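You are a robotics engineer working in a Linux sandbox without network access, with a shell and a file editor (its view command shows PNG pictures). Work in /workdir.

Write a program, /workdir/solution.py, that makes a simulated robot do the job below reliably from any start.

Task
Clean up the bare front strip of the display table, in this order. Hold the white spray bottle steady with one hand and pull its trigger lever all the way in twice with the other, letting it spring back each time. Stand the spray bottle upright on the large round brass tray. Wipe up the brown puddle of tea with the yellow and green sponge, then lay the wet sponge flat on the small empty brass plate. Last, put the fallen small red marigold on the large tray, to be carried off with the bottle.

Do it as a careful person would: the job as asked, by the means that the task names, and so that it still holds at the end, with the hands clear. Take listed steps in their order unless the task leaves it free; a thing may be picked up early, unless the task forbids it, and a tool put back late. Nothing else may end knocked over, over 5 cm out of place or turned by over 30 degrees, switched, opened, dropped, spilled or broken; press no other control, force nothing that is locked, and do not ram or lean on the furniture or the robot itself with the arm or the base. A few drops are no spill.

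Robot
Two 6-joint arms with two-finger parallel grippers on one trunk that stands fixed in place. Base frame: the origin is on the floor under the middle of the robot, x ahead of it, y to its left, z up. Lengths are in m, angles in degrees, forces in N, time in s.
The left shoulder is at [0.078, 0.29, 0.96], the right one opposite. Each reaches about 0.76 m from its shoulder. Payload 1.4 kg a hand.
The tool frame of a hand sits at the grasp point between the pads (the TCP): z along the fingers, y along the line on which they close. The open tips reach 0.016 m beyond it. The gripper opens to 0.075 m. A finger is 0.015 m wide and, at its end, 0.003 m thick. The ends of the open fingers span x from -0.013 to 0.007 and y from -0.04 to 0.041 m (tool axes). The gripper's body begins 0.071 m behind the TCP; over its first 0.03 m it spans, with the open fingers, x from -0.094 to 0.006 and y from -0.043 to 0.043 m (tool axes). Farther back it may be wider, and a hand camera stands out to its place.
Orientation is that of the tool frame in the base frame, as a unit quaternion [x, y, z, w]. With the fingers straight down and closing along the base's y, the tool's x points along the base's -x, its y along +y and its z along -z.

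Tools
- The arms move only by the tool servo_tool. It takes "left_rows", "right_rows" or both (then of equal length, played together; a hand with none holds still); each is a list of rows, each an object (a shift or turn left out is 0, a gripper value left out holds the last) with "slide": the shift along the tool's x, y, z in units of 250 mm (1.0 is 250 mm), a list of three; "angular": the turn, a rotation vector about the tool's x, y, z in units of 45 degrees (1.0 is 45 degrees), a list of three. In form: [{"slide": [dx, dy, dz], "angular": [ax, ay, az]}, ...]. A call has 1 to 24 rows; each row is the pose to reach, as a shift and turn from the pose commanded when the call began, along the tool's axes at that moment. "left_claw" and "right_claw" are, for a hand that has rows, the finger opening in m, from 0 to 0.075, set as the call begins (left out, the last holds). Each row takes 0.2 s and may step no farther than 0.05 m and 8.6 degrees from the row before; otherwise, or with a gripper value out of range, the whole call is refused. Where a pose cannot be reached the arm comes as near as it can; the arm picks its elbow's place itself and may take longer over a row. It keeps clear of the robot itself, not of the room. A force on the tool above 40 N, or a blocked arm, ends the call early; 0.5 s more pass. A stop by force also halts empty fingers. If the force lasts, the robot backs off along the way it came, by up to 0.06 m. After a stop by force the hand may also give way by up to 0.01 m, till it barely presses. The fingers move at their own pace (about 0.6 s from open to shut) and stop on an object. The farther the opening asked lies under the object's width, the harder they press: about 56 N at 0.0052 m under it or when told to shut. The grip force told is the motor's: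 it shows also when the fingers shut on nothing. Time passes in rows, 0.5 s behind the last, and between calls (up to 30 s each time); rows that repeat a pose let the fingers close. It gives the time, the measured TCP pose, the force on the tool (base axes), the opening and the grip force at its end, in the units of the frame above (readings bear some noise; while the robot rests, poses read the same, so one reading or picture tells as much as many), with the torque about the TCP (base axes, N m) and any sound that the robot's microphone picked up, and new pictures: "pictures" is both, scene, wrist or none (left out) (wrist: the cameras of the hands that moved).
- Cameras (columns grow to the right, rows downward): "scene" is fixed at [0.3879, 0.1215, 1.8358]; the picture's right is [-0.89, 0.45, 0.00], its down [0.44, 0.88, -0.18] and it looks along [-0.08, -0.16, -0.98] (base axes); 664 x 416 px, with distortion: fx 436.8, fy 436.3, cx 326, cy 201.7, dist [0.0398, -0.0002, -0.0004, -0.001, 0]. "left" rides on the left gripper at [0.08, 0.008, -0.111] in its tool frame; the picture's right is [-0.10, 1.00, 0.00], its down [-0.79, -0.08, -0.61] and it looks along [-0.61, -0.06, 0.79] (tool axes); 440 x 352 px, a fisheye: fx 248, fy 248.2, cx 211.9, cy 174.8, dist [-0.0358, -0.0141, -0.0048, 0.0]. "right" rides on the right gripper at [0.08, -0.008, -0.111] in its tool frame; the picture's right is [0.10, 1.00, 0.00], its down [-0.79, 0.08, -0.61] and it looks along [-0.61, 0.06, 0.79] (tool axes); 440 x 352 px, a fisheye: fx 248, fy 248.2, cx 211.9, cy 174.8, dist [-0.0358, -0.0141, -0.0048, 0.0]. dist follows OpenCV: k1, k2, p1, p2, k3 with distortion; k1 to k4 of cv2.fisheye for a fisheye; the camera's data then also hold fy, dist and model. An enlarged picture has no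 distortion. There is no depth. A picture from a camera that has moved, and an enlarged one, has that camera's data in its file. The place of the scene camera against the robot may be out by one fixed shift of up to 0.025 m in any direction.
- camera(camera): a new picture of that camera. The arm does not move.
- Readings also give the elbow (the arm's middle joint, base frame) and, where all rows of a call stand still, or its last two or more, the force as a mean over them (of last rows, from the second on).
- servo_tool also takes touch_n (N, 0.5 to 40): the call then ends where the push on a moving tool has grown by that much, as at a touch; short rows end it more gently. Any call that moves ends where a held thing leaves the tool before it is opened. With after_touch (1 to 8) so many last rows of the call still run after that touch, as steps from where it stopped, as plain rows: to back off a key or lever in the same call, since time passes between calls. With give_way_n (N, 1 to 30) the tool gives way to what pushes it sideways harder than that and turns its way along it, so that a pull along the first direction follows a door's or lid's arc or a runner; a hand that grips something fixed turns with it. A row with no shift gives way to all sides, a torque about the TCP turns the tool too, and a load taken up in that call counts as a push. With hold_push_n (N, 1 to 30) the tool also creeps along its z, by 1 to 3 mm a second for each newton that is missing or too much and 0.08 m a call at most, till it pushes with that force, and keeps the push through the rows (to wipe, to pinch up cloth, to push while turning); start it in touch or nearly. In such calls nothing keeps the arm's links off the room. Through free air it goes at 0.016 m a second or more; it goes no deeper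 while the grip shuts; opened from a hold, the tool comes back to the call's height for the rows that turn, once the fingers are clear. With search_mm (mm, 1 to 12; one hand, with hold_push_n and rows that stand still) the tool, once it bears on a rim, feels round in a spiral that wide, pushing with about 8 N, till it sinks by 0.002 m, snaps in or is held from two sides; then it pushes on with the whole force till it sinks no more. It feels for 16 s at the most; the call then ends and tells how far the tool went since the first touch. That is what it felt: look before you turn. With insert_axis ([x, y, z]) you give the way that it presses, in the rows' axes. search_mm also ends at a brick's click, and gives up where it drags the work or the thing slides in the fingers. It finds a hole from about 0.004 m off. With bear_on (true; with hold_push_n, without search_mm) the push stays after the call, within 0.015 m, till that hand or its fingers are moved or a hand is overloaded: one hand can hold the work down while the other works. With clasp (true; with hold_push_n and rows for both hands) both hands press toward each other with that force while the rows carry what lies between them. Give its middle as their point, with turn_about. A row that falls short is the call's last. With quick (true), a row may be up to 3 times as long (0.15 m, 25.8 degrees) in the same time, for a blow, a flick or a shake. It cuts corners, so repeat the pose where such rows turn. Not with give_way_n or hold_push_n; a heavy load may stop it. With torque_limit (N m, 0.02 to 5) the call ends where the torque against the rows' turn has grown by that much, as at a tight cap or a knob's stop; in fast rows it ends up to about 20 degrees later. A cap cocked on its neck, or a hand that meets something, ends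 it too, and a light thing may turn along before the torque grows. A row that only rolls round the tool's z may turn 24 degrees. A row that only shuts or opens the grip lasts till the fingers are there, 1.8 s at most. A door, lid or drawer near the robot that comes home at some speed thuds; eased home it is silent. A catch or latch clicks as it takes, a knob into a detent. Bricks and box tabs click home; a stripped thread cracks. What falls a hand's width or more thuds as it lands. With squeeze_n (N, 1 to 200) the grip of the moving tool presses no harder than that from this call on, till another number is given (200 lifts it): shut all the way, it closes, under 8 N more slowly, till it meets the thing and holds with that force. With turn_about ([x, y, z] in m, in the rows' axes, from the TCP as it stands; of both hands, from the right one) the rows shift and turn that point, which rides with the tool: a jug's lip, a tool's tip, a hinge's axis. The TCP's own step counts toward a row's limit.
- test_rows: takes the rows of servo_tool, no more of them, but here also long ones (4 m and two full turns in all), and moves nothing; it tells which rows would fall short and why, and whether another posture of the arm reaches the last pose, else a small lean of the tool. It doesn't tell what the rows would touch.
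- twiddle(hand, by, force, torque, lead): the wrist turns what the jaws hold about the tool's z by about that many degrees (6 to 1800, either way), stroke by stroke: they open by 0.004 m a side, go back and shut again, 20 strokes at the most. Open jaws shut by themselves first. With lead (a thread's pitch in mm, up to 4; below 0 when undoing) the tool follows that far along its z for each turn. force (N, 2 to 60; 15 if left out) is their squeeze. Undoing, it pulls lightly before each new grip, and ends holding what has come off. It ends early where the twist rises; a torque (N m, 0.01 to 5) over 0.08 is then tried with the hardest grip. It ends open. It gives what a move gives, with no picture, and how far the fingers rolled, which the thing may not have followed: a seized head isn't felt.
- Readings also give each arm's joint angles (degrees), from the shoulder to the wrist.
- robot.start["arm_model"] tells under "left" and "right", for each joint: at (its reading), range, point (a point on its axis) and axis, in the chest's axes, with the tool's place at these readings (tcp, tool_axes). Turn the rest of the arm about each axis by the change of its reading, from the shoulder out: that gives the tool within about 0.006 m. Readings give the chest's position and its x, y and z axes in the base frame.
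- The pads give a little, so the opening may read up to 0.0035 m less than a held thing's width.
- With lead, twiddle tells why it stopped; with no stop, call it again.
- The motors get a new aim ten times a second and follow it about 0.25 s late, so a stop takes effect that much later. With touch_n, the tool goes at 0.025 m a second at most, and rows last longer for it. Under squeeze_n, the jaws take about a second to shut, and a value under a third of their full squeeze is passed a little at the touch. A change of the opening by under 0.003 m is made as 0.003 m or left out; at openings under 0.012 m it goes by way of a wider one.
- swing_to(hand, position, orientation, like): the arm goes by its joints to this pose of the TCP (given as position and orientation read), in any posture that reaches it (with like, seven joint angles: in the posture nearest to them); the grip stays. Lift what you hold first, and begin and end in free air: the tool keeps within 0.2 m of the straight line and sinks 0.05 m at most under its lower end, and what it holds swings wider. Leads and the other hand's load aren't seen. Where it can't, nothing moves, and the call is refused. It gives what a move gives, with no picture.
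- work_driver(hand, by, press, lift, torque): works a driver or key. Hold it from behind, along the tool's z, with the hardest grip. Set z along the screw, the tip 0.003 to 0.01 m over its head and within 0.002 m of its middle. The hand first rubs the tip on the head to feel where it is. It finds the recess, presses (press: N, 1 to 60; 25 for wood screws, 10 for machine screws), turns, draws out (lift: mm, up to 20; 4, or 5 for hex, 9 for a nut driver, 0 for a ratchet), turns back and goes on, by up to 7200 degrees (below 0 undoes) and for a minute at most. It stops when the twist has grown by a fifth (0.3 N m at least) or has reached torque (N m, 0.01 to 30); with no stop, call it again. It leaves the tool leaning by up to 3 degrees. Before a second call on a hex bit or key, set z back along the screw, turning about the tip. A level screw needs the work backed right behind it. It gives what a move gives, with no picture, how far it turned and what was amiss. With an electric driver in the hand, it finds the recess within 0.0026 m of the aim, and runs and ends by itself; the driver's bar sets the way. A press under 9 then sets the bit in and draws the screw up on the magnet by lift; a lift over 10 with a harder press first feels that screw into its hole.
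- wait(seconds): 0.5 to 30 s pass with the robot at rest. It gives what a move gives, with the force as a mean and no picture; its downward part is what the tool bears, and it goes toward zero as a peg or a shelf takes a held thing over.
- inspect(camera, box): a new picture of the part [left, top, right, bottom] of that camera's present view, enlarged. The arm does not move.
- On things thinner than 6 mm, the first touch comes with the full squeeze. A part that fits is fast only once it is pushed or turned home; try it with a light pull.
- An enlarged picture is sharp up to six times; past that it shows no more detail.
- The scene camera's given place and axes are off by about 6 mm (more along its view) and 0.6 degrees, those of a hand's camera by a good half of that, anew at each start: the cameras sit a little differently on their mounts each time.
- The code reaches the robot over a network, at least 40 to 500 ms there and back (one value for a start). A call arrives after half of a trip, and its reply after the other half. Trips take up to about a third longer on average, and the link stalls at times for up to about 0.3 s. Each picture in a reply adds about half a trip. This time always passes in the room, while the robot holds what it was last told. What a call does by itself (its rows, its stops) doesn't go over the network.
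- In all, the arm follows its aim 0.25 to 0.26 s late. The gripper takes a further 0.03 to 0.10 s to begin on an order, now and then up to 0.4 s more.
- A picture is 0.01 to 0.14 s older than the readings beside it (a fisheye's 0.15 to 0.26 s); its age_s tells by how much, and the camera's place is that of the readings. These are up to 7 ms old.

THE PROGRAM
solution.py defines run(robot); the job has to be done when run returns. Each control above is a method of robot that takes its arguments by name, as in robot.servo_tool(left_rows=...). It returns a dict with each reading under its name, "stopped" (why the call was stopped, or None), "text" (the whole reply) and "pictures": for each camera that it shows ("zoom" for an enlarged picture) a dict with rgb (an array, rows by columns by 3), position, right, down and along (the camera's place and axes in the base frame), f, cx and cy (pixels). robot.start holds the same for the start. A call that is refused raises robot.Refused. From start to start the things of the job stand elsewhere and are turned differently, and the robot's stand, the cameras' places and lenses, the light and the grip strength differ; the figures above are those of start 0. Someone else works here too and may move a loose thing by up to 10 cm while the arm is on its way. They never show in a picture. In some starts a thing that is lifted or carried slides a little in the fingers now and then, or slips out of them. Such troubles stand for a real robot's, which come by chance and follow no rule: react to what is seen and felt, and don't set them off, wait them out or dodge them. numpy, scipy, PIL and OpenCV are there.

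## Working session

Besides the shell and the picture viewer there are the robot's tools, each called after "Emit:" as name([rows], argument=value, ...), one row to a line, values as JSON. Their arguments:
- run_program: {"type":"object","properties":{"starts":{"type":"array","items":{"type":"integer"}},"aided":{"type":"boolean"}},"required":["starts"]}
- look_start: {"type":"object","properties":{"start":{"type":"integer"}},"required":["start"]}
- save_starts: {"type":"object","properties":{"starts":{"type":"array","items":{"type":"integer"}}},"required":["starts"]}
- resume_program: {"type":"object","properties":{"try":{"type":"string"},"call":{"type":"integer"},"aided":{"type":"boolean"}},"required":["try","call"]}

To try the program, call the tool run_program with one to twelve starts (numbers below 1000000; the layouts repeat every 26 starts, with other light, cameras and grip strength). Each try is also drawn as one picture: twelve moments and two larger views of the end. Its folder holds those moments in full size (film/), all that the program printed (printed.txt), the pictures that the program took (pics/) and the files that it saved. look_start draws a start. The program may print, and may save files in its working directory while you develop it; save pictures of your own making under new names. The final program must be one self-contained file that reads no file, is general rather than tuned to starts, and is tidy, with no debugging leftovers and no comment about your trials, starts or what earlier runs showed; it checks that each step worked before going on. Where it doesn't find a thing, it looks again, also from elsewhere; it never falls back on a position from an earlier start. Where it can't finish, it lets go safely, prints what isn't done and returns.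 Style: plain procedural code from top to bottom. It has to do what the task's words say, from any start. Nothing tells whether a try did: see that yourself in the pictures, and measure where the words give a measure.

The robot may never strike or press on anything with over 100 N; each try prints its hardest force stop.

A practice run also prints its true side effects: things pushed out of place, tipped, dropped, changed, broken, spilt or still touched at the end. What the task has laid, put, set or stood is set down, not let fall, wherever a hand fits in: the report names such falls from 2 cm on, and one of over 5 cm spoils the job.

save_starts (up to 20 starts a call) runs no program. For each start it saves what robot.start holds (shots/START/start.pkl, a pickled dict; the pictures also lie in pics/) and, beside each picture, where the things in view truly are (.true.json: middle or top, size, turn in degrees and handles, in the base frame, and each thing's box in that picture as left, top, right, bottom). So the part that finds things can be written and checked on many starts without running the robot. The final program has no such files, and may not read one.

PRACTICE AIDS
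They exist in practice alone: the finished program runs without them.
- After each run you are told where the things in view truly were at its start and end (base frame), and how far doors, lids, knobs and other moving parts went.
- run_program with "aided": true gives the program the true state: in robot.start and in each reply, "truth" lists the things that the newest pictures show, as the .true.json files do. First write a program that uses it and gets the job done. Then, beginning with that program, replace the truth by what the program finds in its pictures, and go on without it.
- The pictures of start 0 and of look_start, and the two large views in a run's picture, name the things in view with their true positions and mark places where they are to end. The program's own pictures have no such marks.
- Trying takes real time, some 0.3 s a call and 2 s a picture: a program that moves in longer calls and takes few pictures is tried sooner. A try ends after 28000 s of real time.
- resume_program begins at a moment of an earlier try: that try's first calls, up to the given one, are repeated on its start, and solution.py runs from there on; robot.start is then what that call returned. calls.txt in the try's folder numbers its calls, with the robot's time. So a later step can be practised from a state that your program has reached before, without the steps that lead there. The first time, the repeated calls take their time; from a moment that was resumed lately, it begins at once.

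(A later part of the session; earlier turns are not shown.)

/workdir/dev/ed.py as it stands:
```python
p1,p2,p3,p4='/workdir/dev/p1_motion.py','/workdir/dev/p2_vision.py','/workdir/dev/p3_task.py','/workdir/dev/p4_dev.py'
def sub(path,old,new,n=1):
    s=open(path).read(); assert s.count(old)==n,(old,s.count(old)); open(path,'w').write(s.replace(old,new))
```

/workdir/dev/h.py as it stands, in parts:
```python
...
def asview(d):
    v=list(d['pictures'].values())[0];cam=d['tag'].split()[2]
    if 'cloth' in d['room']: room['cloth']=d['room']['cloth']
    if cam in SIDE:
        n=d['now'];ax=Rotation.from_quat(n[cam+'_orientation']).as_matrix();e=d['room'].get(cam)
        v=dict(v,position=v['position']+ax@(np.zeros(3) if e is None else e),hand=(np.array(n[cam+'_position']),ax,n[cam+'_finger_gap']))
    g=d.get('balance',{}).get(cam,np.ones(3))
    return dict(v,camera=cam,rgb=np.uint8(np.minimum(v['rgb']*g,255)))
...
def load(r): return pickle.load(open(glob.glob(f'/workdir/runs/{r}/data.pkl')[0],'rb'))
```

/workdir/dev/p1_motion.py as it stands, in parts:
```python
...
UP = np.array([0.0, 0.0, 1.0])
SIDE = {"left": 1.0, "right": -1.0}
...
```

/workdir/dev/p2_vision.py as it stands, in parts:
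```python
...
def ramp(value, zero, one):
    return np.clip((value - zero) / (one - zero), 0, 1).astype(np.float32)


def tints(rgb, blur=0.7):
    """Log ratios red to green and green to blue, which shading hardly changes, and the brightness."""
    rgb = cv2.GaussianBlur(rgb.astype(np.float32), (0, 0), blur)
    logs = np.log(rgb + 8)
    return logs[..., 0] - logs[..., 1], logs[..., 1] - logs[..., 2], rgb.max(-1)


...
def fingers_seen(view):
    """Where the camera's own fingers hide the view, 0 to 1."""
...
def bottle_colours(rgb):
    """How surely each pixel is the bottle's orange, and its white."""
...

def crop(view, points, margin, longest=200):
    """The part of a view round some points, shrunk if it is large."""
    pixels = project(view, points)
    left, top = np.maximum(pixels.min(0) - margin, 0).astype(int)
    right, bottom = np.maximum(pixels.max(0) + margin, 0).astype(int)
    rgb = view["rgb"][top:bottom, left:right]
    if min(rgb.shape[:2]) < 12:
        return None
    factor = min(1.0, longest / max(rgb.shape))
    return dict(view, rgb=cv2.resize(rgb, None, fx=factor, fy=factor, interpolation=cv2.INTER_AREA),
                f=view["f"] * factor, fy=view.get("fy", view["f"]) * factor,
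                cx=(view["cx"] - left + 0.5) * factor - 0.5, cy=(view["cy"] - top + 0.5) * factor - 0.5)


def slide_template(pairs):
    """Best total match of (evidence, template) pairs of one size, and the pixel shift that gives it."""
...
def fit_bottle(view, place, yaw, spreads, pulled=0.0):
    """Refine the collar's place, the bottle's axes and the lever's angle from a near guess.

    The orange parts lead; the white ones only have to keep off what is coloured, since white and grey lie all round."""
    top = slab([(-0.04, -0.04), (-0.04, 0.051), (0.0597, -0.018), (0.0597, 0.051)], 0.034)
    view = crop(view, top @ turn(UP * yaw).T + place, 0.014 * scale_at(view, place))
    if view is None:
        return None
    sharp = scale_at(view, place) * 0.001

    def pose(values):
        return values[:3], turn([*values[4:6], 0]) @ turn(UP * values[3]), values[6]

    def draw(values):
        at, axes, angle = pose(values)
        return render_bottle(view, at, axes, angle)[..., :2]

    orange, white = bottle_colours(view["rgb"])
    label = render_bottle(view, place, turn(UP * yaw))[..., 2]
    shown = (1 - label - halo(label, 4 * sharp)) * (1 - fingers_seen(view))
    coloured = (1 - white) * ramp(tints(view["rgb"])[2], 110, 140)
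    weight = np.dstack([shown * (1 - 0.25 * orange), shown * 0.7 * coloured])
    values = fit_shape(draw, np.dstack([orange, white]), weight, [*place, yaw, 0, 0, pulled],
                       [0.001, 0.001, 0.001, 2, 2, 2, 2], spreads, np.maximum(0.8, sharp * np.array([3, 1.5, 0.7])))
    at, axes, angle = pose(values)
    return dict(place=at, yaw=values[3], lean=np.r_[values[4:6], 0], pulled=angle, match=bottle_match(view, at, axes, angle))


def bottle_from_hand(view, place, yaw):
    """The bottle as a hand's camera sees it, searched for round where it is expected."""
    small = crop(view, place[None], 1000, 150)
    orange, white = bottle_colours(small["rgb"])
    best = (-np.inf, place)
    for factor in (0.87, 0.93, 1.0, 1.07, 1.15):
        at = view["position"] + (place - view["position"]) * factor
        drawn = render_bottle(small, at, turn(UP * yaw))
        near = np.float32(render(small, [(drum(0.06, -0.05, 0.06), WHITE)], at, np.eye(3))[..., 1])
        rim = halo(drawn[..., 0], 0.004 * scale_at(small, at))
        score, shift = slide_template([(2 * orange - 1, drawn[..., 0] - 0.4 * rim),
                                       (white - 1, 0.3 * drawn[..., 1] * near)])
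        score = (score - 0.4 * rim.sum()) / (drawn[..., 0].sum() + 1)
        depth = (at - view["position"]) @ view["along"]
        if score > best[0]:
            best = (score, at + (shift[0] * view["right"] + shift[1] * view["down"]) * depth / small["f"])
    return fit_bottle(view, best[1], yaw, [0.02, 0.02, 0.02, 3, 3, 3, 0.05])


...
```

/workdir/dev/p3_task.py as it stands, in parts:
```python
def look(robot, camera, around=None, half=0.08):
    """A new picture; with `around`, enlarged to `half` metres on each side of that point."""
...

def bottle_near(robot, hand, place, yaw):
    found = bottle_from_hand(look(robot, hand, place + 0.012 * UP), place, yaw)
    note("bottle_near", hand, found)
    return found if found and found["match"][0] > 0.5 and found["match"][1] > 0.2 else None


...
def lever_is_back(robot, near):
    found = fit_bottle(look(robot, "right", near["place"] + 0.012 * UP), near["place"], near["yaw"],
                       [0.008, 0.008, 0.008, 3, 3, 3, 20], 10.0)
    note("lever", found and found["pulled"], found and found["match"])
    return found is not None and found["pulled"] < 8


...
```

View /workdir/dev/v.png

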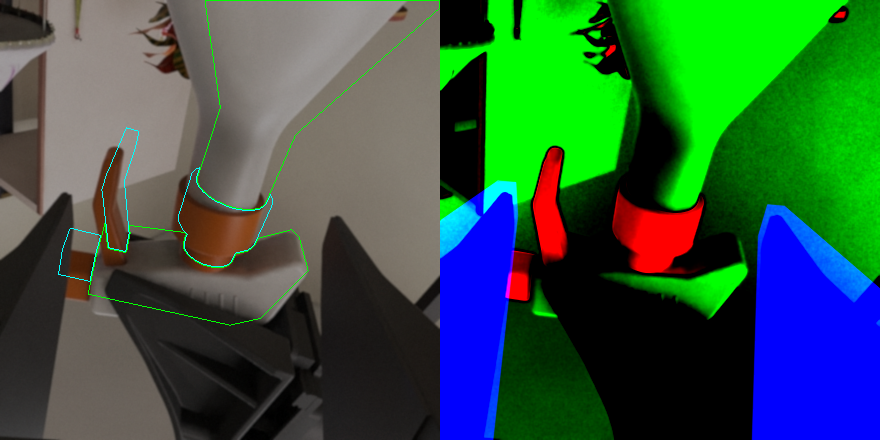

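```bash
cd /workdir && cp dev/p2_vision.py dev/p2_before.py && python3 - <<'EOF'
exec(open('/workdir/dev/ed.py').read())
sub(p2,'''def crop(view, points, margin, longest=200):''','''def coloured(rgb):
    """How surely each pixel is not the bottle's white; dark ones tell nothing."""
    return (1 - bottle_colours(rgb)[1]) * ramp(tints(rgb)[2], 110, 140)


def crop(view, points, margin, longest=200):''')
sub(p2,'''    coloured = (1 - white) * ramp(tints(view["rgb"])[2], 110, 140)
    weight = np.dstack([shown * (1 - 0.25 * orange), shown * 0.7 * coloured])
''','''    weight = np.dstack([shown * (1 - 0.25 * orange), shown * 0.7 * coloured(view["rgb"])])
''')
sub(p2,'''    small = crop(view, place[None], 1000, 150)
    orange, white = bottle_colours(small["rgb"])
''','''    gain = np.clip(190 / np.percentile(view["rgb"].max(-1), 95), 1, 2)
    view = dict(view, rgb=np.uint8(np.minimum(view["rgb"] * gain, 255)))
    small = crop(view, place[None], 1000, 150)
    orange, shown = bottle_colours(small["rgb"])[0], 1 - fingers_seen(small)
''')
sub(p2,'''        score, shift = slide_template([(2 * orange - 1, drawn[..., 0] - 0.4 * rim),
                                       (white - 1, 0.3 * drawn[..., 1] * near)])
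''','''        score, shift = slide_template([((2 * orange - 1) * shown, drawn[..., 0] - 0.4 * rim),
                                       (-coloured(small["rgb"]), 0.3 * drawn[..., 1] * near)])
''')
EOF
cat > dev/t31.py <<'EOF'
exec(open('/workdir/dev/h.py').read())
OLD={};exec(open('/workdir/dev/p1_motion.py').read()+open('/workdir/dev/p2_before.py').read(),OLD)
from multiprocessing import Pool
def job(r):
    log=open(f'/workdir/runs/{r}/log.txt').read();out=[];rng=np.random.default_rng(1)
    for hand in SIDE:
        F=re.findall(r'bottle_near '+hand+r' \{place=\[(.*?)\] yaw=(\S+) lean=\[(.*?)\] match=\((\S+) ',log)
        L=[d for d in load(r) if f'inspect {hand} bottle_near' in d['tag']]
        for k in range(min(len(L),len(F),2 if hand=='left' else 3)):
            if float(F[k][3])<0.5: F[k]=F[k-1]
            v=asview(L[k]);p=np.array(F[k][0].split(),float);yaw=float(F[k][1])
            g=p+rng.uniform(-1,1,3)*(0.02 if k==0 else 0.006)
            f=bottle_from_hand(v,g,yaw);o=OLD['bottle_from_hand'](v,g,yaw)
            out.append((r,hand,k,np.percentile(v['rgb'].max(-1),95),1000*np.linalg.norm(f['place']-p),1000*np.linalg.norm(o['place']-p),*f['match'],*o['match']))
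    return out
R=[]
with Pool(2) as P:
    for o in P.map(job,[r.split('/')[-2] for r in sorted(glob.glob('/workdir/runs/02[1-9]*/data.pkl'))]): R+=o
A=np.array([r[3:] for r in R]);print(len(A));print(np.percentile(A,[0,2,10,50,90,98,100],axis=0))
for r in R:
    if r[4]>3 or r[5]>3 or r[6]<0.65 or r[7]<0.4: print(*r[:3],np.array(r[3:]))
EOF
time python3 dev/t31.py
```

```text
292
[[150.     0.03   0.04   0.74   0.31   0.73   0.31]
 [193.38   0.05   0.05   0.79   0.38   0.79   0.37]
 [224.     0.1    0.09   0.83   0.53   0.83   0.53]
 [249.     0.58   0.54   0.87   0.66   0.87   0.66]
 [255.     2.27   2.17   0.92   0.95   0.92   0.95]
 [255.     5.14   5.14   0.94   0.98   0.94   0.98]
 [255.    43.25  43.25   0.95   0.98   0.95   0.98]]
021_start106 right 0 [245.     3.     3.     0.87   0.72   0.87   0.72]
021_start112 left 0 [220.     5.12   5.12   0.91   0.97   0.91   0.97]
021_start112 left 1 [241.     3.49   3.49   0.91   0.98   0.91   0.98]
021_start14 left 1 [227.     2.76   4.96   0.86   0.86   0.85   0.87]
022_start115 left 0 [255.     4.63   4.63   0.87   0.83   0.87   0.83]
022_start115 left 1 [255.    42.02  42.02   0.85   0.89   0.85   0.89]
022_start116 left 0 [255.    23.42  23.42   0.86   0.95   0.86   0.95]
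022_start116 left 1 [255.     7.5    7.5    0.88   0.96   0.88   0.96]
022_start116 right 0 [255.     3.59   3.59   0.85   0.68   0.85   0.68]
022_start117 left 0 [242.     3.83   3.83   0.9    0.91   0.9    0.91]
022_start117 left 1 [241.     3.18   3.18   0.9    0.86   0.9    0.86]
022_start119 left 1 [249.     4.37   4.06   0.93   0.96   0.93   0.96]
022_start120 left 0 [253.     3.52   3.52   0.81   0.44   0.81   0.44]
022_start120 left 1 [239.     1.33   1.12   0.89   0.39   0.89   0.43]
022_start120 right 1 [255.     3.19   3.19   0.86   0.51   0.86   0.51]
023_start115 left 1 [255.    43.25  43.25   0.86   0.89   0.86   0.89]
023_start115 right 0 [235.     4.43   4.43   0.88   0.81   0.88   0.81]
023_start122 right 0 [255.     5.23   5.23   0.87   0.65   0.87   0.65]
023_start125 left 1 [254.     3.16   3.16   0.91   0.8    0.91   0.8 ]
023_start125 right 0 [239.     3.15   3.15   0.86   0.43   0.86   0.43]
023_start125 right 2 [230.     2.     2.     0.81   0.33   0.81   0.33]
023_start129 left 0 [245.     6.19   6.93   0.92   0.92   0.92   0.92]
023_start129 left 1 [255.     4.82   4.82   0.88   0.9    0.88   0.9 ]
024_start134 right 2 [186.     2.24   2.01   0.74   0.38   0.73   0.37]
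024_start138 right 2 [255.     0.07   0.07   0.84   0.32   0.84   0.32]
028_start141 right 0 [255.     3.6    3.6    0.79   0.64   0.79   0.64]
028_start148 right 1 [250.     0.55   0.07   0.85   0.36   0.84   0.37]
028_start148 right 2 [253.     0.47   0.47   0.83   0.31   0.83   0.31]
028_start151 right 2 [238.     0.05   0.3    0.8    0.31   0.81   0.32]
029_start180 left 1 [255.     0.19   0.19   0.9    0.33   0.9    0.33]
real	1m32.011s
user	2m49.257s
sys	0m5.402s
```

```bash
cd /workdir && cat > dev/t30.py <<'EOF'
exec(open('/workdir/dev/h.py').read())
D=load('029_start155')
for d in [d for d in D if 'inspect right bottle_near' in d['tag']][2:8]:
    view=asview(d);place=np.array([0.555,-0.1087,0.9752]);yaw=-39.2
    f=bottle_from_hand(view,place,yaw);print(d['tag'],f['place']*1000,f['yaw'],f['match'])
    f=fit_bottle(view,f['place'],f['yaw'],[0.008, 0.008, 0.008, 3, 3, 3, 20], 10.0);print('   lever',f['pulled'],f['match'])
EOF
python3 dev/t30.py; cat dev/build.sh; cat dev/p1_motion.py
```

```text
56 inspect right bottle_near [ 554.75 -108.95  974.85] -39.549419967932494 (np.float32(0.8902814), np.float32(0.54146427))
   lever -0.7883863958427625 (np.float32(0.8505001), np.float32(0.481702))
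62 inspect right bottle_near [ 556.06 -111.35  978.18] -39.738544592420986 (np.float32(0.8516538), np.float32(0.48269013))
   lever -0.2916362550092818 (np.float32(0.74519515), np.float32(0.33430767))
68 inspect right bottle_near [ 554.54 -109.15  974.58] -38.92384178725563 (np.float32(0.8878636), np.float32(0.5386823))
   lever -0.9922896046930776 (np.float32(0.86311066), np.float32(0.5008893))
74 inspect right bottle_near [ 555.46 -110.16  977.13] -39.89710674280192 (np.float32(0.8508333), np.float32(0.4951717))
   lever -0.7834920810763539 (np.float32(0.7638416), np.float32(0.36182472))
104 inspect right bottle_near [ 556.65 -108.55  974.47] -39.479853651710755 (np.float32(0.8947601), np.float32(0.5793555))
   lever -0.8148152364571174 (np.float32(0.84999347), np.float32(0.5042511))
110 inspect right bottle_near [ 558.03 -111.48  977.29] -40.29610699498594 (np.float32(0.8522737), np.float32(0.5183714))
   lever -0.23779216065470798 (np.float32(0.8044918), np.float32(0.43159285))
#!/bin/bash
# dev build (with logging); "final" strips note(...) lines and the logging wrapper
cd /workdir
if [ "$1" = final ]; then cat dev/p1_motion.py dev/p2_vision.py dev/p3_task.py | grep -v '^ *note(' > solution.py
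else cat dev/p1_motion.py dev/p2_vision.py dev/p3_task.py dev/p4_dev.py > solution.py; fi
python3 -m py_compile solution.py && wc -l solution.py
import re
from itertools import product

import cv2
import numpy as np
from scipy import ndimage
from scipy.spatial.transform import Rotation

UP = np.array([0.0, 0.0, 1.0])
SIDE = {"left": 1.0, "right": -1.0}
JOINTS = [0, 1, 3, 4, 5, 6]
CAMERA = np.array([0.08, 0.0, -0.111])
CHEST_EDGE = np.array([0.21, 0.0, 0.885])
EASY_REACH = 19
STIFFNESS = np.array([80.0, 80.0, 80.0, 10.0, 10.0, 10.0])
ORANGE, WHITE, LABEL = (255, 0, 0), (0, 255, 0), (0, 0, 255)
TABLE = 0.75
STRIP = 0.30
MARBLE_TINTS = (0.12, 0.10)
COLLAR = 0.219
BOTTLE_WEIGHT = 8.0
DISH_FLOOR = 0.0045
SPONGE = (0.09, 0.06, 0.032)
MARIGOLD_GAP = 0.056
TRAY, PLATE = (0.115, 0.02), (0.072, 0.016)

now = {}
aim = {}
room = {}
shift = {}
mount = {}
balance = {}


def heading(azimuth):
    return np.array([np.cos(np.radians(azimuth)), np.sin(np.radians(azimuth)), 0.0])


def azimuth_of(vector):
    return np.degrees(np.arctan2(vector[1], vector[0]))


def wrap(angle, period=360.0):
    return (angle + period / 2) % period - period / 2


def turn(degrees):
    """Rotation matrix of a rotation vector given in degrees."""
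    return cv2.Rodrigues(np.radians(np.asarray(degrees, float)))[0]


def turn_of(matrix):
    return Rotation.from_matrix(matrix).as_rotvec(degrees=True)


def attitude(azimuth, pitch, roll=0.0):
    """Tool axes with the fingers pointing to `azimuth`, `pitch` below level, closing sideways."""
    along = heading(azimuth) * np.cos(np.radians(pitch)) - UP * np.sin(np.radians(pitch))
    across = heading(azimuth + 90)
    return turn(roll * heading(azimuth)) @ np.column_stack([np.cross(across, along), across, along])


def tool(hand):
    return np.array(now[hand + "_position"]), Rotation.from_quat(now[hand + "_orientation"]).as_matrix()


def joints(hand):
    return np.array(now[hand + "_joint angles"])[JOINTS]


def gap(hand):
    return now[hand + "_finger_gap"]


def forward(hand, angles):
    """Tool place and axes, and each joint's point and axis, at these joint angles."""
    model = now["arm_model"][hand]
    axes, shift = np.eye(3), np.array(now["chest position"], float)
    points, hinges = [], []
    for angle, index in zip(angles, JOINTS):
        point, hinge = np.array(model["point"][index]), np.array(model["axis"][index])
        points.append(axes @ point + shift)
        hinges.append(axes @ hinge)
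        step = turn(hinge * (angle - model["at"][index]))
        shift = shift + axes @ (point - step @ point)
        axes = axes @ step
    return axes @ model["tcp"] + shift, axes @ np.array(model["tool_axes"]).T, np.array(points), np.array(hinges)


def shoulder(hand):
    return np.array(now["arm_model"][hand]["point"][0]) * [1, 1, 0]


def outward(hand, place):
    return azimuth_of(np.asarray(place) - shoulder(hand))


def inverse(hand, place, axes):
    """Joint angles for a pose, and the degrees left to the nearest joint limit (below 0: out of reach)."""
    low, high = np.array(now["arm_model"][hand]["range"])[JOINTS].T
    angles = np.array([-SIDE[hand] * outward(hand, place - 0.15 * axes[:, 2]), 30, 80, 20, 90, 0.0])
    for _ in range(40):
        at, at_axes, points, hinges = forward(hand, angles)
        error = np.r_[place - at, 0.2 * np.radians(turn_of(axes @ at_axes.T))]
        if np.linalg.norm(error) < 3e-4:
            straight_elbow = (angles[2] - 25) / 2
            return angles, min((angles - low).min(), (high - angles).min(), straight_elbow)
        jacobian = np.vstack([np.cross(hinges, at - points).T, 0.2 * hinges.T])
        step = np.degrees(jacobian.T @ np.linalg.solve(jacobian @ jacobian.T + 1e-4 * np.eye(6), error))
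        angles = np.clip(angles + step * min(1, 25 / np.abs(step).max()), low, high)
    return angles, -5 - 500 * np.linalg.norm(error)


def leeway(hand, place, axes):
    """Degrees left to a joint limit, or millimetres between the hand's camera and the chest if that is less."""
    ahead, _, above = place + axes @ CAMERA - CHEST_EDGE
    return min(inverse(hand, place, axes)[1], 1000 * max(ahead, above))


def braced(hand, place, axes, load):
    """The pose to command so that the soft joints come to (place, axes) with `load` newtons hanging there."""
    angles = inverse(hand, place, axes)[0]
    at, at_axes, points, hinges = forward(hand, angles)
    lifted = forward(hand, angles + np.degrees(np.cross(hinges, at - points) @ (load * UP) / STIFFNESS))
    return place + lifted[0] - at, lifted[1] @ at_axes.T @ axes


def line(start, end, step, angle):
    shift, twist = end[0] - start[0], turn_of(start[1].T @ end[1])
    count = int(max(1, np.ceil(np.linalg.norm(shift) / step), np.ceil(np.linalg.norm(twist) / angle)))
    return [(start[0] + shift * part, start[1] @ turn(twist * part)) for part in np.arange(1, count + 1) / count]


def command(robot, hand, waypoints, step=0.02, angle=6.0, claw=None, **options):
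    """Lead the commanded pose straight through (place, axes) waypoints. True unless the robot stopped on the way."""
    poses = []
    for start, end in zip([aim[hand], *waypoints], waypoints):
        poses += line(start, end, step, angle)
    if claw is not None:
        options[hand + "_claw"] = claw
    while poses:
        origin, frame = aim[hand]
        options[hand + "_rows"] = [{"slide": (frame.T @ (place - origin) / 0.25).tolist(),
                                    "angular": (turn_of(frame.T @ axes) / 45).tolist()} for place, axes in poses[:24]]
        now.update({"heard": None, **robot.servo_tool(**options)})
        if now["stopped"]:
            aim[hand] = tool(hand)
            return False
        short = re.search(r"out of reach.*?row (\d+)", now["text"])
        played = int(short[1]) if short else len(poses[:24])
        aim[hand], poses = poses[played - 1], poses[played:]
        if short and not poses:
            aim[hand] = tool(hand)
    return True


def move(robot, hand, place, axes=None, **options):
    """Move by what lies between the measured pose and the goal, so that a steady sag is carried along."""
    at, at_axes = tool(hand)
    goal_axes = aim[hand][1] if axes is None else axes @ at_axes.T @ aim[hand][1]
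    return command(robot, hand, [(aim[hand][0] + place - at, goal_axes)], **options)


def settle(robot, hand, place, axes, within=0.002, tries=4, step=0.015, **options):
    """Move, then correct what joint friction and the load have left over; ease off where something is in the way."""
    if leeway(hand, place, axes) < -10:
        return False
    for _ in range(tries):
        if not move(robot, hand, place, axes, step=step, **options):
            return False
        if np.linalg.norm(tool(hand)[0] - place) < within:
            break
        if np.linalg.norm(tool(hand)[0] - aim[hand][0]) > 0.025:
            command(robot, hand, [((aim[hand][0] + 2 * tool(hand)[0]) / 3, aim[hand][1])])
            break
    return not now["stopped"] and np.linalg.norm(tool(hand)[0] - place) < 0.02


def grip(robot, hand, opening, rows=5, **options):
    return command(robot, hand, [aim[hand]] * rows, claw=opening, **options)


def sweep(robot, hand, waypoints, **options):
    """Move through joint-space waypoints."""
    aim[hand], angles = tool(hand), joints(hand)
    poses = [forward(hand, angles)[:2]]
    for target in waypoints:
        fine = [forward(hand, angles + (target - angles) * part)[:2] for part in np.linspace(0, 1, 121)]
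        for before, pose in zip(fine, fine[1:]):
            if np.linalg.norm(pose[0] - poses[-1][0]) > 0.04 or np.linalg.norm(turn_of(poses[-1][1].T @ pose[1])) > 8:
                poses.append(before)
        poses.append(fine[-1])
        angles = target
    return command(robot, hand, poses[1:], 0.042, 8.2, **options)


def folded(hand, azimuth):
    """Joint angles with the hand drawn in and high, clear of all that stands on the table."""
    return inverse(hand, shoulder(hand) + 0.21 * heading(azimuth) + 1.07 * UP, attitude(azimuth, 60))[0]


def fold_to(robot, hand, azimuth, beyond=(), **options):
    facing = -SIDE[hand] * joints(hand)[0]
    return sweep(robot, hand, [folded(hand, facing), folded(hand, azimuth), *beyond], **options)


def park(robot, hand):
    return fold_to(robot, hand, 65 * SIDE[hand])


def reach(robot, hand, place, axes, rise, **options):
    """Draw the arm in, swing it round and come down to the pose from `rise` above it."""
    angles = inverse(hand, place, axes)[0]
    above = inverse(hand, place + rise * UP, axes)[0]
    return fold_to(robot, hand, -SIDE[hand] * angles[0], [above, angles], **options)
```

```bash
cd /workdir && python3 - <<'EOF'
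exec(open('/workdir/dev/ed.py').read())
sub(p2,'''    gain = np.clip(190 / np.percentile(view["rgb"].max(-1), 95), 1, 2)
    view = dict(view, rgb=np.uint8(np.minimum(view["rgb"] * gain, 255)))
''','')
sub(p3,'''def bottle_near(robot, hand, place, yaw):
    found = bottle_from_hand(look(robot, hand, place + 0.012 * UP), place, yaw)
''','''def look_at_head(robot, hand, place):
    """An enlarged picture of the bottle's top, brightened if it is dark."""
    view = look(robot, hand, place + 0.012 * UP)
    gain = np.clip(190 / max(1, np.percentile(view["rgb"].max(-1), 95)), 1, 2)
    return dict(view, rgb=np.uint8(np.minimum(view["rgb"] * gain, 255)))


def bottle_near(robot, hand, place, yaw):
    found = bottle_from_hand(look_at_head(robot, hand, place), place, yaw)
''')
sub(p3,'''fit_bottle(look(robot, "right", near["place"] + 0.012 * UP), near["place"]''','''fit_bottle(look_at_head(robot, "right", near["place"]), near["place"]''')
sub(p3,'''found["match"][1] > 0.2 else''','''found["match"][1] > 0.15 else''')
EOF
dev/build.sh; cat dev/ok.py
```

```text
1394 solution.py
# one line per run: events and end geometry from the log and the last truth
exec(open('/workdir/dev/h.py').read())
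for r in sorted(glob.glob(f'/workdir/runs/{sys.argv[1]}_*/log.txt')):
    r=r.split('/')[-2];log=open(f'/workdir/runs/{r}/log.txt').read()
    f=lambda p:re.findall(p,log)
    print(r[4:],'plans',len(f('# plan ')),'clicks',len(f('click')),'foot',[x[:5] for x in f(r'foot reach (\S+)')],'tea',f(r'tea left (\d+)'),
          'grips',len(f('grip<take_from_table')),'stops',[x[:60] for x in f(r'STOP stopped (.*)')],'heard',set(f(r'heard: (\w+)'))-{'click'},'fallback',len(f(r'# search \S+ (?:left|right)')),'none',len(f(r'None\n')))
```

Emit:
run_program(starts=[155,161,162,163,164,166,167,168], aided=true)

```text
start 155: the program ran to its end; ended at 218 s after 188 calls; force stops 0; side effects: none; picture: runs/030_start155/film.png
truly, at the start (base frame, m): spray bottle middle [0.578, -0.109, 0.885], turned -160.0 degrees; spray bottle trigger middle [0.613, -0.097, 0.975], turned to -0.0 degrees (shut 0.0, open 20.0); large brass tray middle [0.475, 0.253, 0.76], turned -64.0 degrees; sponge middle [0.406, -0.076, 0.766]; empty brass plate middle [0.553, -0.313, 0.758], turned 35.0 degrees; red marigold middle [0.563, 0.007, 0.762], turned 142.0 degrees
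truly, at the end (base frame, m): spray bottle middle [0.483, 0.266, 0.889], turned 143.0 degrees; spray bottle trigger middle [0.513, 0.244, 0.979], turned to -0.0 degrees (shut 0.0, open 20.0); large brass tray middle [0.475, 0.253, 0.76], turned -65.0 degrees; sponge middle [0.558, -0.316, 0.77]; empty brass plate middle [0.553, -0.313, 0.758], turned 35.0 degrees; red marigold middle [0.422, 0.197, 0.766], turned -143.0 degrees
truly, parts that move: spray bottle trigger turns from 0 (shut) to 20 (open) degrees: -0 at the start, -0 to 20 on the way, -0 at the end; swing switch turns from 0 (shut) to 24 (open) degrees: -0 at the start, -0 to -0 on the way, -0 at the end; umbrella switch turns from 0 (shut) to 24 (open) degrees: -0 at the start, -0 to -0 on the way, -0 at the end; canopy tassel turns from -60 (shut) to 60 (open) degrees: 0 at the start, 0 to 0 on the way, 0 at the end; rose-frocked doll rider turns from -70 (shut) to 70 (open) degrees: -0 at the start, -0 to -0 on the way, -0 at the end; canopy tassel turns from -60 (shut) to 60 (open) degrees: 0 at the start, 0 to 0 on the way, 0 at the end; blue-frocked doll rider turns from -70 (shut) to 70 (open) degrees: -0 at the start, -0 to -0 on the way, -0 at the end; umbrella ride canopy turns from 0 (shut) to 360 (open) degrees: -0 at the start, -0 to -0 on the way, -0 at the end
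The whole job is done.

start 161: the program ran to its end; ended at 203 s after 164 calls; force stops 0; side effects: none; picture: runs/030_start161/film.png
truly, at the start (base frame, m): spray bottle middle [0.525, -0.03, 0.885], turned -78.0 degrees; spray bottle trigger middle [0.518, 0.006, 0.975], turned to -0.0 degrees (shut 0.0, open 20.0); large brass tray middle [0.464, 0.348, 0.76], turned 98.0 degrees; sponge middle [0.344, -0.047, 0.766]; empty brass plate middle [0.472, -0.207, 0.758], turned -112.0 degrees; red marigold middle [0.498, 0.08, 0.762], turned 121.0 degrees; yellow sari doll middle [0.662, 0.051, 0.841], turned 90.0 degrees; carousel switch middle [0.674, -0.429, 0.802], turned to -0.0 degrees (shut 0.0, open 24.0); umbrella switch middle [0.674, -0.382, 0.802], turned to -0.0 degrees (shut 0.0, open 24.0); lights switch middle [0.675, -0.476, 0.802], turned to 24.0 degrees (shut 0.0, open 24.0); swing switch middle [0.674, -0.335, 0.802], turned to -0.0 degrees (shut 0.0, open 24.0)
truly, at the end (base frame, m): spray bottle middle [0.462, 0.363, 0.889], turned -23.0 degrees; spray bottle trigger middle [0.429, 0.377, 0.979], turned to -0.0 degrees (shut 0.0, open 20.0); large brass tray middle [0.464, 0.348, 0.76], turned 98.0 degrees; sponge middle [0.475, -0.206, 0.77]; empty brass plate middle [0.472, -0.207, 0.758], turned -112.0 degrees; red marigold middle [0.438, 0.269, 0.766], turned -142.0 degrees
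truly, parts that move: spray bottle trigger turns from 0 (shut) to 20 (open) degrees: -0 at the start, -0 to 20 on the way, -0 at the end; carousel switch turns from 0 (shut) to 24 (open) degrees: -0 at the start, -0 to -0 on the way, -0 at the end; umbrella switch turns from 0 (shut) to 24 (open) degrees: -0 at the start, -0 to -0 on the way, -0 at the end; lights switch turns from 0 (shut) to 24 (open) degrees: 24 at the start, 24 to 24 on the way, 24 at the end; swing switch turns from 0 (shut) to 24 (open) degrees: -0 at the start, -0 to -0 on the way, -0 at the end; blue-frocked doll rider turns from -70 (shut) to 70 (open) degrees: -0 at the start, -0 to -0 on the way, -0 at the end; rose-frocked doll rider turns from -70 (shut) to 70 (open) degrees: -0 at the start, -0 to -0 on the way, -0 at the end; umbrella ride canopy turns from 0 (shut) to 360 (open) degrees: -0 at the start, -0 to -0 on the way, -0 at the end
The whole job is done.

start 162: the program ran to its end; ended at 210 s after 161 calls; force stops 0; side effects: none; picture: runs/030_start162/film.png
truly, at the start (base frame, m): spray bottle middle [0.473, -0.026, 0.885], turned 29.0 degrees; spray bottle trigger middle [0.441, -0.044, 0.975], turned to -0.0 degrees (shut 0.0, open 20.0); large brass tray middle [0.415, 0.302, 0.76], turned -3.0 degrees; sponge middle [0.355, -0.05, 0.766]; empty brass plate middle [0.416, -0.277, 0.758], turned 169.0 degrees; red marigold middle [0.466, 0.141, 0.762], turned -131.0 degrees; carousel switch middle [0.624, -0.429, 0.802], turned to -0.0 degrees (shut 0.0, open 24.0); umbrella switch middle [0.624, -0.382, 0.802], turned to -0.0 degrees (shut 0.0, open 24.0); lights switch middle [0.625, -0.476, 0.802], turned to 24.0 degrees (shut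 0.0, open 24.0); swing switch middle [0.624, -0.335, 0.802], turned to -0.0 degrees (shut 0.0, open 24.0); speed dial middle [0.625, -0.543, 0.813], turned to 60.0 degrees (shut 0.0, open 120.0); clay dancer figurine middle [0.591, 0.387, 0.823], turned 2.0 degrees; small potted plant middle [0.623, -0.197, 0.825], turned -90.0 degrees; yellow sari doll middle [0.642, 0.018, 0.841], turned 90.0 degrees
truly, at the end (base frame, m): spray bottle middle [0.422, 0.316, 0.889], turned -28.0 degrees; spray bottle trigger middle [0.39, 0.333, 0.979], turned to -0.0 degrees (shut 0.0, open 20.0); large brass tray middle [0.415, 0.302, 0.76], turned -3.0 degrees; sponge middle [0.421, -0.276, 0.77]; empty brass plate middle [0.416, -0.277, 0.758], turned 169.0 degrees; red marigold middle [0.383, 0.22, 0.766], turned -53.0 degrees
truly, parts that move: spray bottle trigger turns from 0 (shut) to 20 (open) degrees: -0 at the start, -0 to 20 on the way, -0 at the end; carousel switch turns from 0 (shut) to 24 (open) degrees: -0 at the start, -0 to -0 on the way, -0 at the end; umbrella switch turns from 0 (shut) to 24 (open) degrees: -0 at the start, -0 to -0 on the way, -0 at the end; lights switch turns from 0 (shut) to 24 (open) degrees: 24 at the start, 24 to 24 on the way, 24 at the end; swing switch turns from 0 (shut) to 24 (open) degrees: -0 at the start, -0 to -0 on the way, -0 at the end; speed dial turns from 0 (shut) to 120 (open) degrees: 60 at the start, 60 to 60 on the way, 60 at the end; rose-frocked doll rider turns from -70 (shut) to 70 (open) degrees: -0 at the start, -0 to -0 on the way, -0 at the end; canopy tassel turns from -60 (shut) to 60 (open) degrees: 0 at the start, 0 to 0 on the way, 0 at the end
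The whole job is done.

start 163: the program ran to its end; ended at 230 s after 180 calls; force stops 0; side effects: none; picture: runs/030_start163/film.png
truly, at the start (base frame, m): spray bottle middle [0.585, -0.014, 0.885], turned -160.0 degrees; spray bottle trigger middle [0.62, -0.002, 0.975], turned to -0.0 degrees (shut 0.0, open 20.0); large brass tray middle [0.489, 0.353, 0.76], turned -178.0 degrees; sponge middle [0.402, -0.05, 0.766]; empty brass plate middle [0.494, -0.235, 0.758], turned -177.0 degrees; red marigold middle [0.591, 0.116, 0.762], turned -50.0 degrees
truly, at the end (base frame, m): spray bottle middle [0.503, 0.367, 0.889], turned 157.0 degrees; large brass tray middle [0.489, 0.353, 0.76], turned -178.0 degrees; sponge middle [0.499, -0.232, 0.77]; empty brass plate middle [0.494, -0.235, 0.758], turned -177.0 degrees; red marigold middle [0.465, 0.274, 0.766], turned 36.0 degrees
truly, parts that move: spray bottle trigger turns from 0 (shut) to 20 (open) degrees: -0 at the start, -0 to 20 on the way, -0 at the end; swing switch turns from 0 (shut) to 24 (open) degrees: -0 at the start, -0 to -0 on the way, -0 at the end; umbrella switch turns from 0 (shut) to 24 (open) degrees: -0 at the start, -0 to -0 on the way, -0 at the end; rose-frocked doll rider turns from -70 (shut) to 70 (open) degrees: -0 at the start, -0 to -0 on the way, -0 at the end; canopy tassel turns from -60 (shut) to 60 (open) degrees: 0 at the start, 0 to 0 on the way, 0 at the end; canopy tassel turns from -60 (shut) to 60 (open) degrees: 0 at the start, 0 to 0 on the way, 0 at the end; blue-frocked doll rider turns from -70 (shut) to 70 (open) degrees: -0 at the start, -0 to -0 on the way, -0 at the end; canopy tassel turns from -60 (shut)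 to 60 (open) degrees: 0 at the start, 0 to 0 on the way, 0 at the end
The whole job is done.

start 164: the program ran to its end; ended at 194 s after 164 calls; force stops 0; side effects: none; picture: runs/030_start164/film.png
truly, at the start (base frame, m): spray bottle middle [0.491, -0.059, 0.885], turned -162.0 degrees; spray bottle trigger middle [0.526, -0.048, 0.975], turned to -0.0 degrees (shut 0.0, open 20.0); large brass tray middle [0.472, 0.261, 0.76], turned -86.0 degrees; sponge middle [0.344, -0.056, 0.766]; empty brass plate middle [0.368, -0.281, 0.758], turned 166.0 degrees; red marigold middle [0.552, 0.07, 0.762], turned -179.0 degrees; yellow sari doll middle [0.648, 0.051, 0.841], turned 90.0 degrees
truly, at the end (base frame, m): spray bottle middle [0.5, 0.294, 0.889], turned 145.0 degrees; spray bottle trigger middle [0.53, 0.273, 0.979], turned to -0.0 degrees (shut 0.0, open 20.0); large brass tray middle [0.472, 0.261, 0.76], turned -86.0 degrees; sponge middle [0.369, -0.279, 0.77]; empty brass plate middle [0.368, -0.281, 0.758], turned 166.0 degrees; red marigold middle [0.452, 0.196, 0.766], turned -115.0 degrees
truly, parts that move: spray bottle trigger turns from 0 (shut) to 20 (open) degrees: -0 at the start, -0 to 20 on the way, -0 at the end; swing switch turns from 0 (shut) to 24 (open) degrees: -0 at the start, -0 to -0 on the way, -0 at the end; canopy tassel turns from -60 (shut) to 60 (open) degrees: 0 at the start, 0 to 0 on the way, 0 at the end; umbrella switch turns from 0 (shut) to 24 (open) degrees: -0 at the start, -0 to -0 on the way, -0 at the end; rose-frocked doll rider turns from -70 (shut) to 70 (open) degrees: -0 at the start, -0 to -0 on the way, -0 at the end; blue-frocked doll rider turns from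 -70 (shut) to 70 (open) degrees: -0 at the start, -0 to -0 on the way, -0 at the end; blonde doll's right arm turns from 0 (shut) to 130 (open) degrees: 61.5 at the start, 61.5 to 61.5 on the way, 61.5 at the end; umbrella ride canopy turns from 0 (shut) to 360 (open) degrees: -0 at the start, -0 to -0 on the way, -0 at the end
The whole job is done.

start 166: the program ran to its end; ended at 228 s after 189 calls; force stops 0; side effects: none; picture: runs/030_start166/film.png
truly, at the start (base frame, m): spray bottle middle [0.544, -0.089, 0.885], turned -102.0 degrees; spray bottle trigger middle [0.552, -0.053, 0.975], turned to -0.0 degrees (shut 0.0, open 20.0); large brass tray middle [0.441, 0.253, 0.76], turned -80.0 degrees; sponge middle [0.409, -0.141, 0.766]; empty brass plate middle [0.376, -0.321, 0.758], turned -46.0 degrees; red marigold middle [0.507, 0.014, 0.762], turned 130.0 degrees; clay dancer figurine middle [0.641, 0.337, 0.823], turned 2.0 degrees
truly, at the end (base frame, m): spray bottle middle [0.453, 0.26, 0.889], turned 141.0 degrees; large brass tray middle [0.444, 0.25, 0.76], turned -78.0 degrees; sponge middle [0.377, -0.321, 0.77]; empty brass plate middle [0.376, -0.321, 0.758], turned -46.0 degrees; red marigold middle [0.403, 0.179, 0.766], turned -150.0 degrees
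truly, parts that move: spray bottle trigger turns from 0 (shut) to 20 (open) degrees: -0 at the start, -0 to 20 on the way, -0 at the end; swing switch turns from 0 (shut) to 24 (open) degrees: -0 at the start, -0 to -0 on the way, -0 at the end; umbrella switch turns from 0 (shut) to 24 (open) degrees: -0 at the start, -0 to -0 on the way, -0 at the end; carousel switch turns from 0 (shut) to 24 (open) degrees: -0 at the start, -0 to -0 on the way, -0 at the end; lights switch turns from 0 (shut) to 24 (open) degrees: 24 at the start, 24 to 24 on the way, 24 at the end; rose-frocked doll rider turns from -70 (shut) to 70 (open) degrees: -0 at the start, -0 to -0 on the way, -0 at the end; speed dial turns from 0 (shut) to 120 (open) degrees: 60 at the start, 60 to 60 on the way, 60 at the end; blue-frocked doll rider turns from -70 (shut) to 70 (open) degrees: -0 at the start, -0 to -0 on the way, -0 at the end
The whole job is done.

start 167: the program ran to its end; ended at 224 s after 186 calls; force stops 0; side effects: none; picture: runs/030_start167/film.png
truly, at the start (base frame, m): spray bottle middle [0.583, -0.057, 0.885], turned -178.0 degrees; spray bottle trigger middle [0.62, -0.055, 0.975], turned to -0.0 degrees (shut 0.0, open 20.0); large brass tray middle [0.494, 0.349, 0.76], turned -172.0 degrees; sponge middle [0.455, -0.109, 0.766]; empty brass plate middle [0.478, -0.334, 0.758], turned 114.0 degrees; red marigold middle [0.537, 0.125, 0.762], turned 38.0 degrees; yellow sari doll middle [0.697, 0.001, 0.841], turned 90.0 degrees
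truly, at the end (base frame, m): spray bottle middle [0.494, 0.333, 0.889], turned 159.0 degrees; spray bottle trigger middle [0.528, 0.32, 0.979], turned to -0.0 degrees (shut 0.0, open 20.0); large brass tray middle [0.496, 0.352, 0.76], turned -172.0 degrees; sponge middle [0.482, -0.334, 0.77]; empty brass plate middle [0.478, -0.334, 0.758], turned 114.0 degrees; red marigold middle [0.522, 0.427, 0.766], turned 41.0 degrees
truly, parts that move: spray bottle trigger turns from 0 (shut) to 20 (open) degrees: -0 at the start, -0 to 20 on the way, -0 at the end; rose-frocked doll rider turns from -70 (shut) to 70 (open) degrees: -0 at the start, -0 to -0 on the way, -0 at the end; canopy tassel turns from -60 (shut) to 60 (open) degrees: 0 at the start, 0 to 0 on the way, 0 at the end; canopy tassel turns from -60 (shut) to 60 (open) degrees: 0 at the start, 0 to 0 on the way, 0 at the end; swing switch turns from 0 (shut) to 24 (open) degrees: -0 at the start, -0 to -0 on the way, -0 at the end; blue-frocked doll rider turns from -70 (shut) to 70 (open) degrees: -0 at the start, -0 to -0 on the way, -0 at the end; canopy tassel turns from -60 (shut) to 60 (open) degrees: 0 at the start, 0 to 0 on the way, 0 at the end; umbrella ride canopy turns from 0 (shut) to 360 (open) degrees: -0 at the start, -0 to -0 on the way, -0 at the end
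The whole job is done.

start 168: the program ran to its end; ended at 285 s after 216 calls; force stops 0; side effects: marigold step tipped; picture: runs/030_start168/film.png
truly, at the start (base frame, m): spray bottle middle [0.481, -0.093, 0.885], turned -176.0 degrees; spray bottle trigger middle [0.518, -0.091, 0.975], turned to -0.0 degrees (shut 0.0, open 20.0); large brass tray middle [0.433, 0.261, 0.76], turned 146.0 degrees; sponge middle [0.353, -0.135, 0.766]; empty brass plate middle [0.447, -0.311, 0.758], turned -132.0 degrees; red marigold middle [0.499, 0.018, 0.762], turned -162.0 degrees; small potted plant middle [0.626, -0.214, 0.825], turned -90.0 degrees; yellow sari doll middle [0.645, 0.001, 0.841], turned 90.0 degrees
truly, at the end (base frame, m): spray bottle middle [0.437, 0.287, 0.889], turned 144.0 degrees; large brass tray middle [0.433, 0.261, 0.76], turned 146.0 degrees; sponge middle [0.454, -0.312, 0.77]; empty brass plate middle [0.447, -0.311, 0.758], turned -132.0 degrees; red marigold middle [0.405, 0.2, 0.767], turned 28.0 degrees
truly, parts that move: spray bottle trigger turns from 0 (shut) to 20 (open) degrees: -0 at the start, -0 to 20 on the way, -0 at the end; canopy tassel turns from -60 (shut) to 60 (open) degrees: 0 at the start, 0 to 0 on the way, 0 at the end; swing switch turns from 0 (shut) to 24 (open) degrees: -0 at the start, -0 to -0 on the way, -0 at the end; canopy tassel turns from -60 (shut) to 60 (open) degrees: 0 at the start, 0 to 0 on the way, 0 at the end; canopy tassel turns from -60 (shut) to 60 (open) degrees: 0 at the start, 0 to 0 on the way, 0 at the end; rose-frocked doll rider turns from -70 (shut) to 70 (open) degrees: -0 at the start, -0 to -0 on the way, -0 at the end; blue-frocked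 doll rider turns from -70 (shut) to 70 (open) degrees: -0 at the start, -0 to -0 on the way, -0 at the end; canopy tassel turns from -60 (shut) to 60 (open) degrees: 0 at the start, 0 to 0 on the way, 0 at the end
The whole job is done.
```

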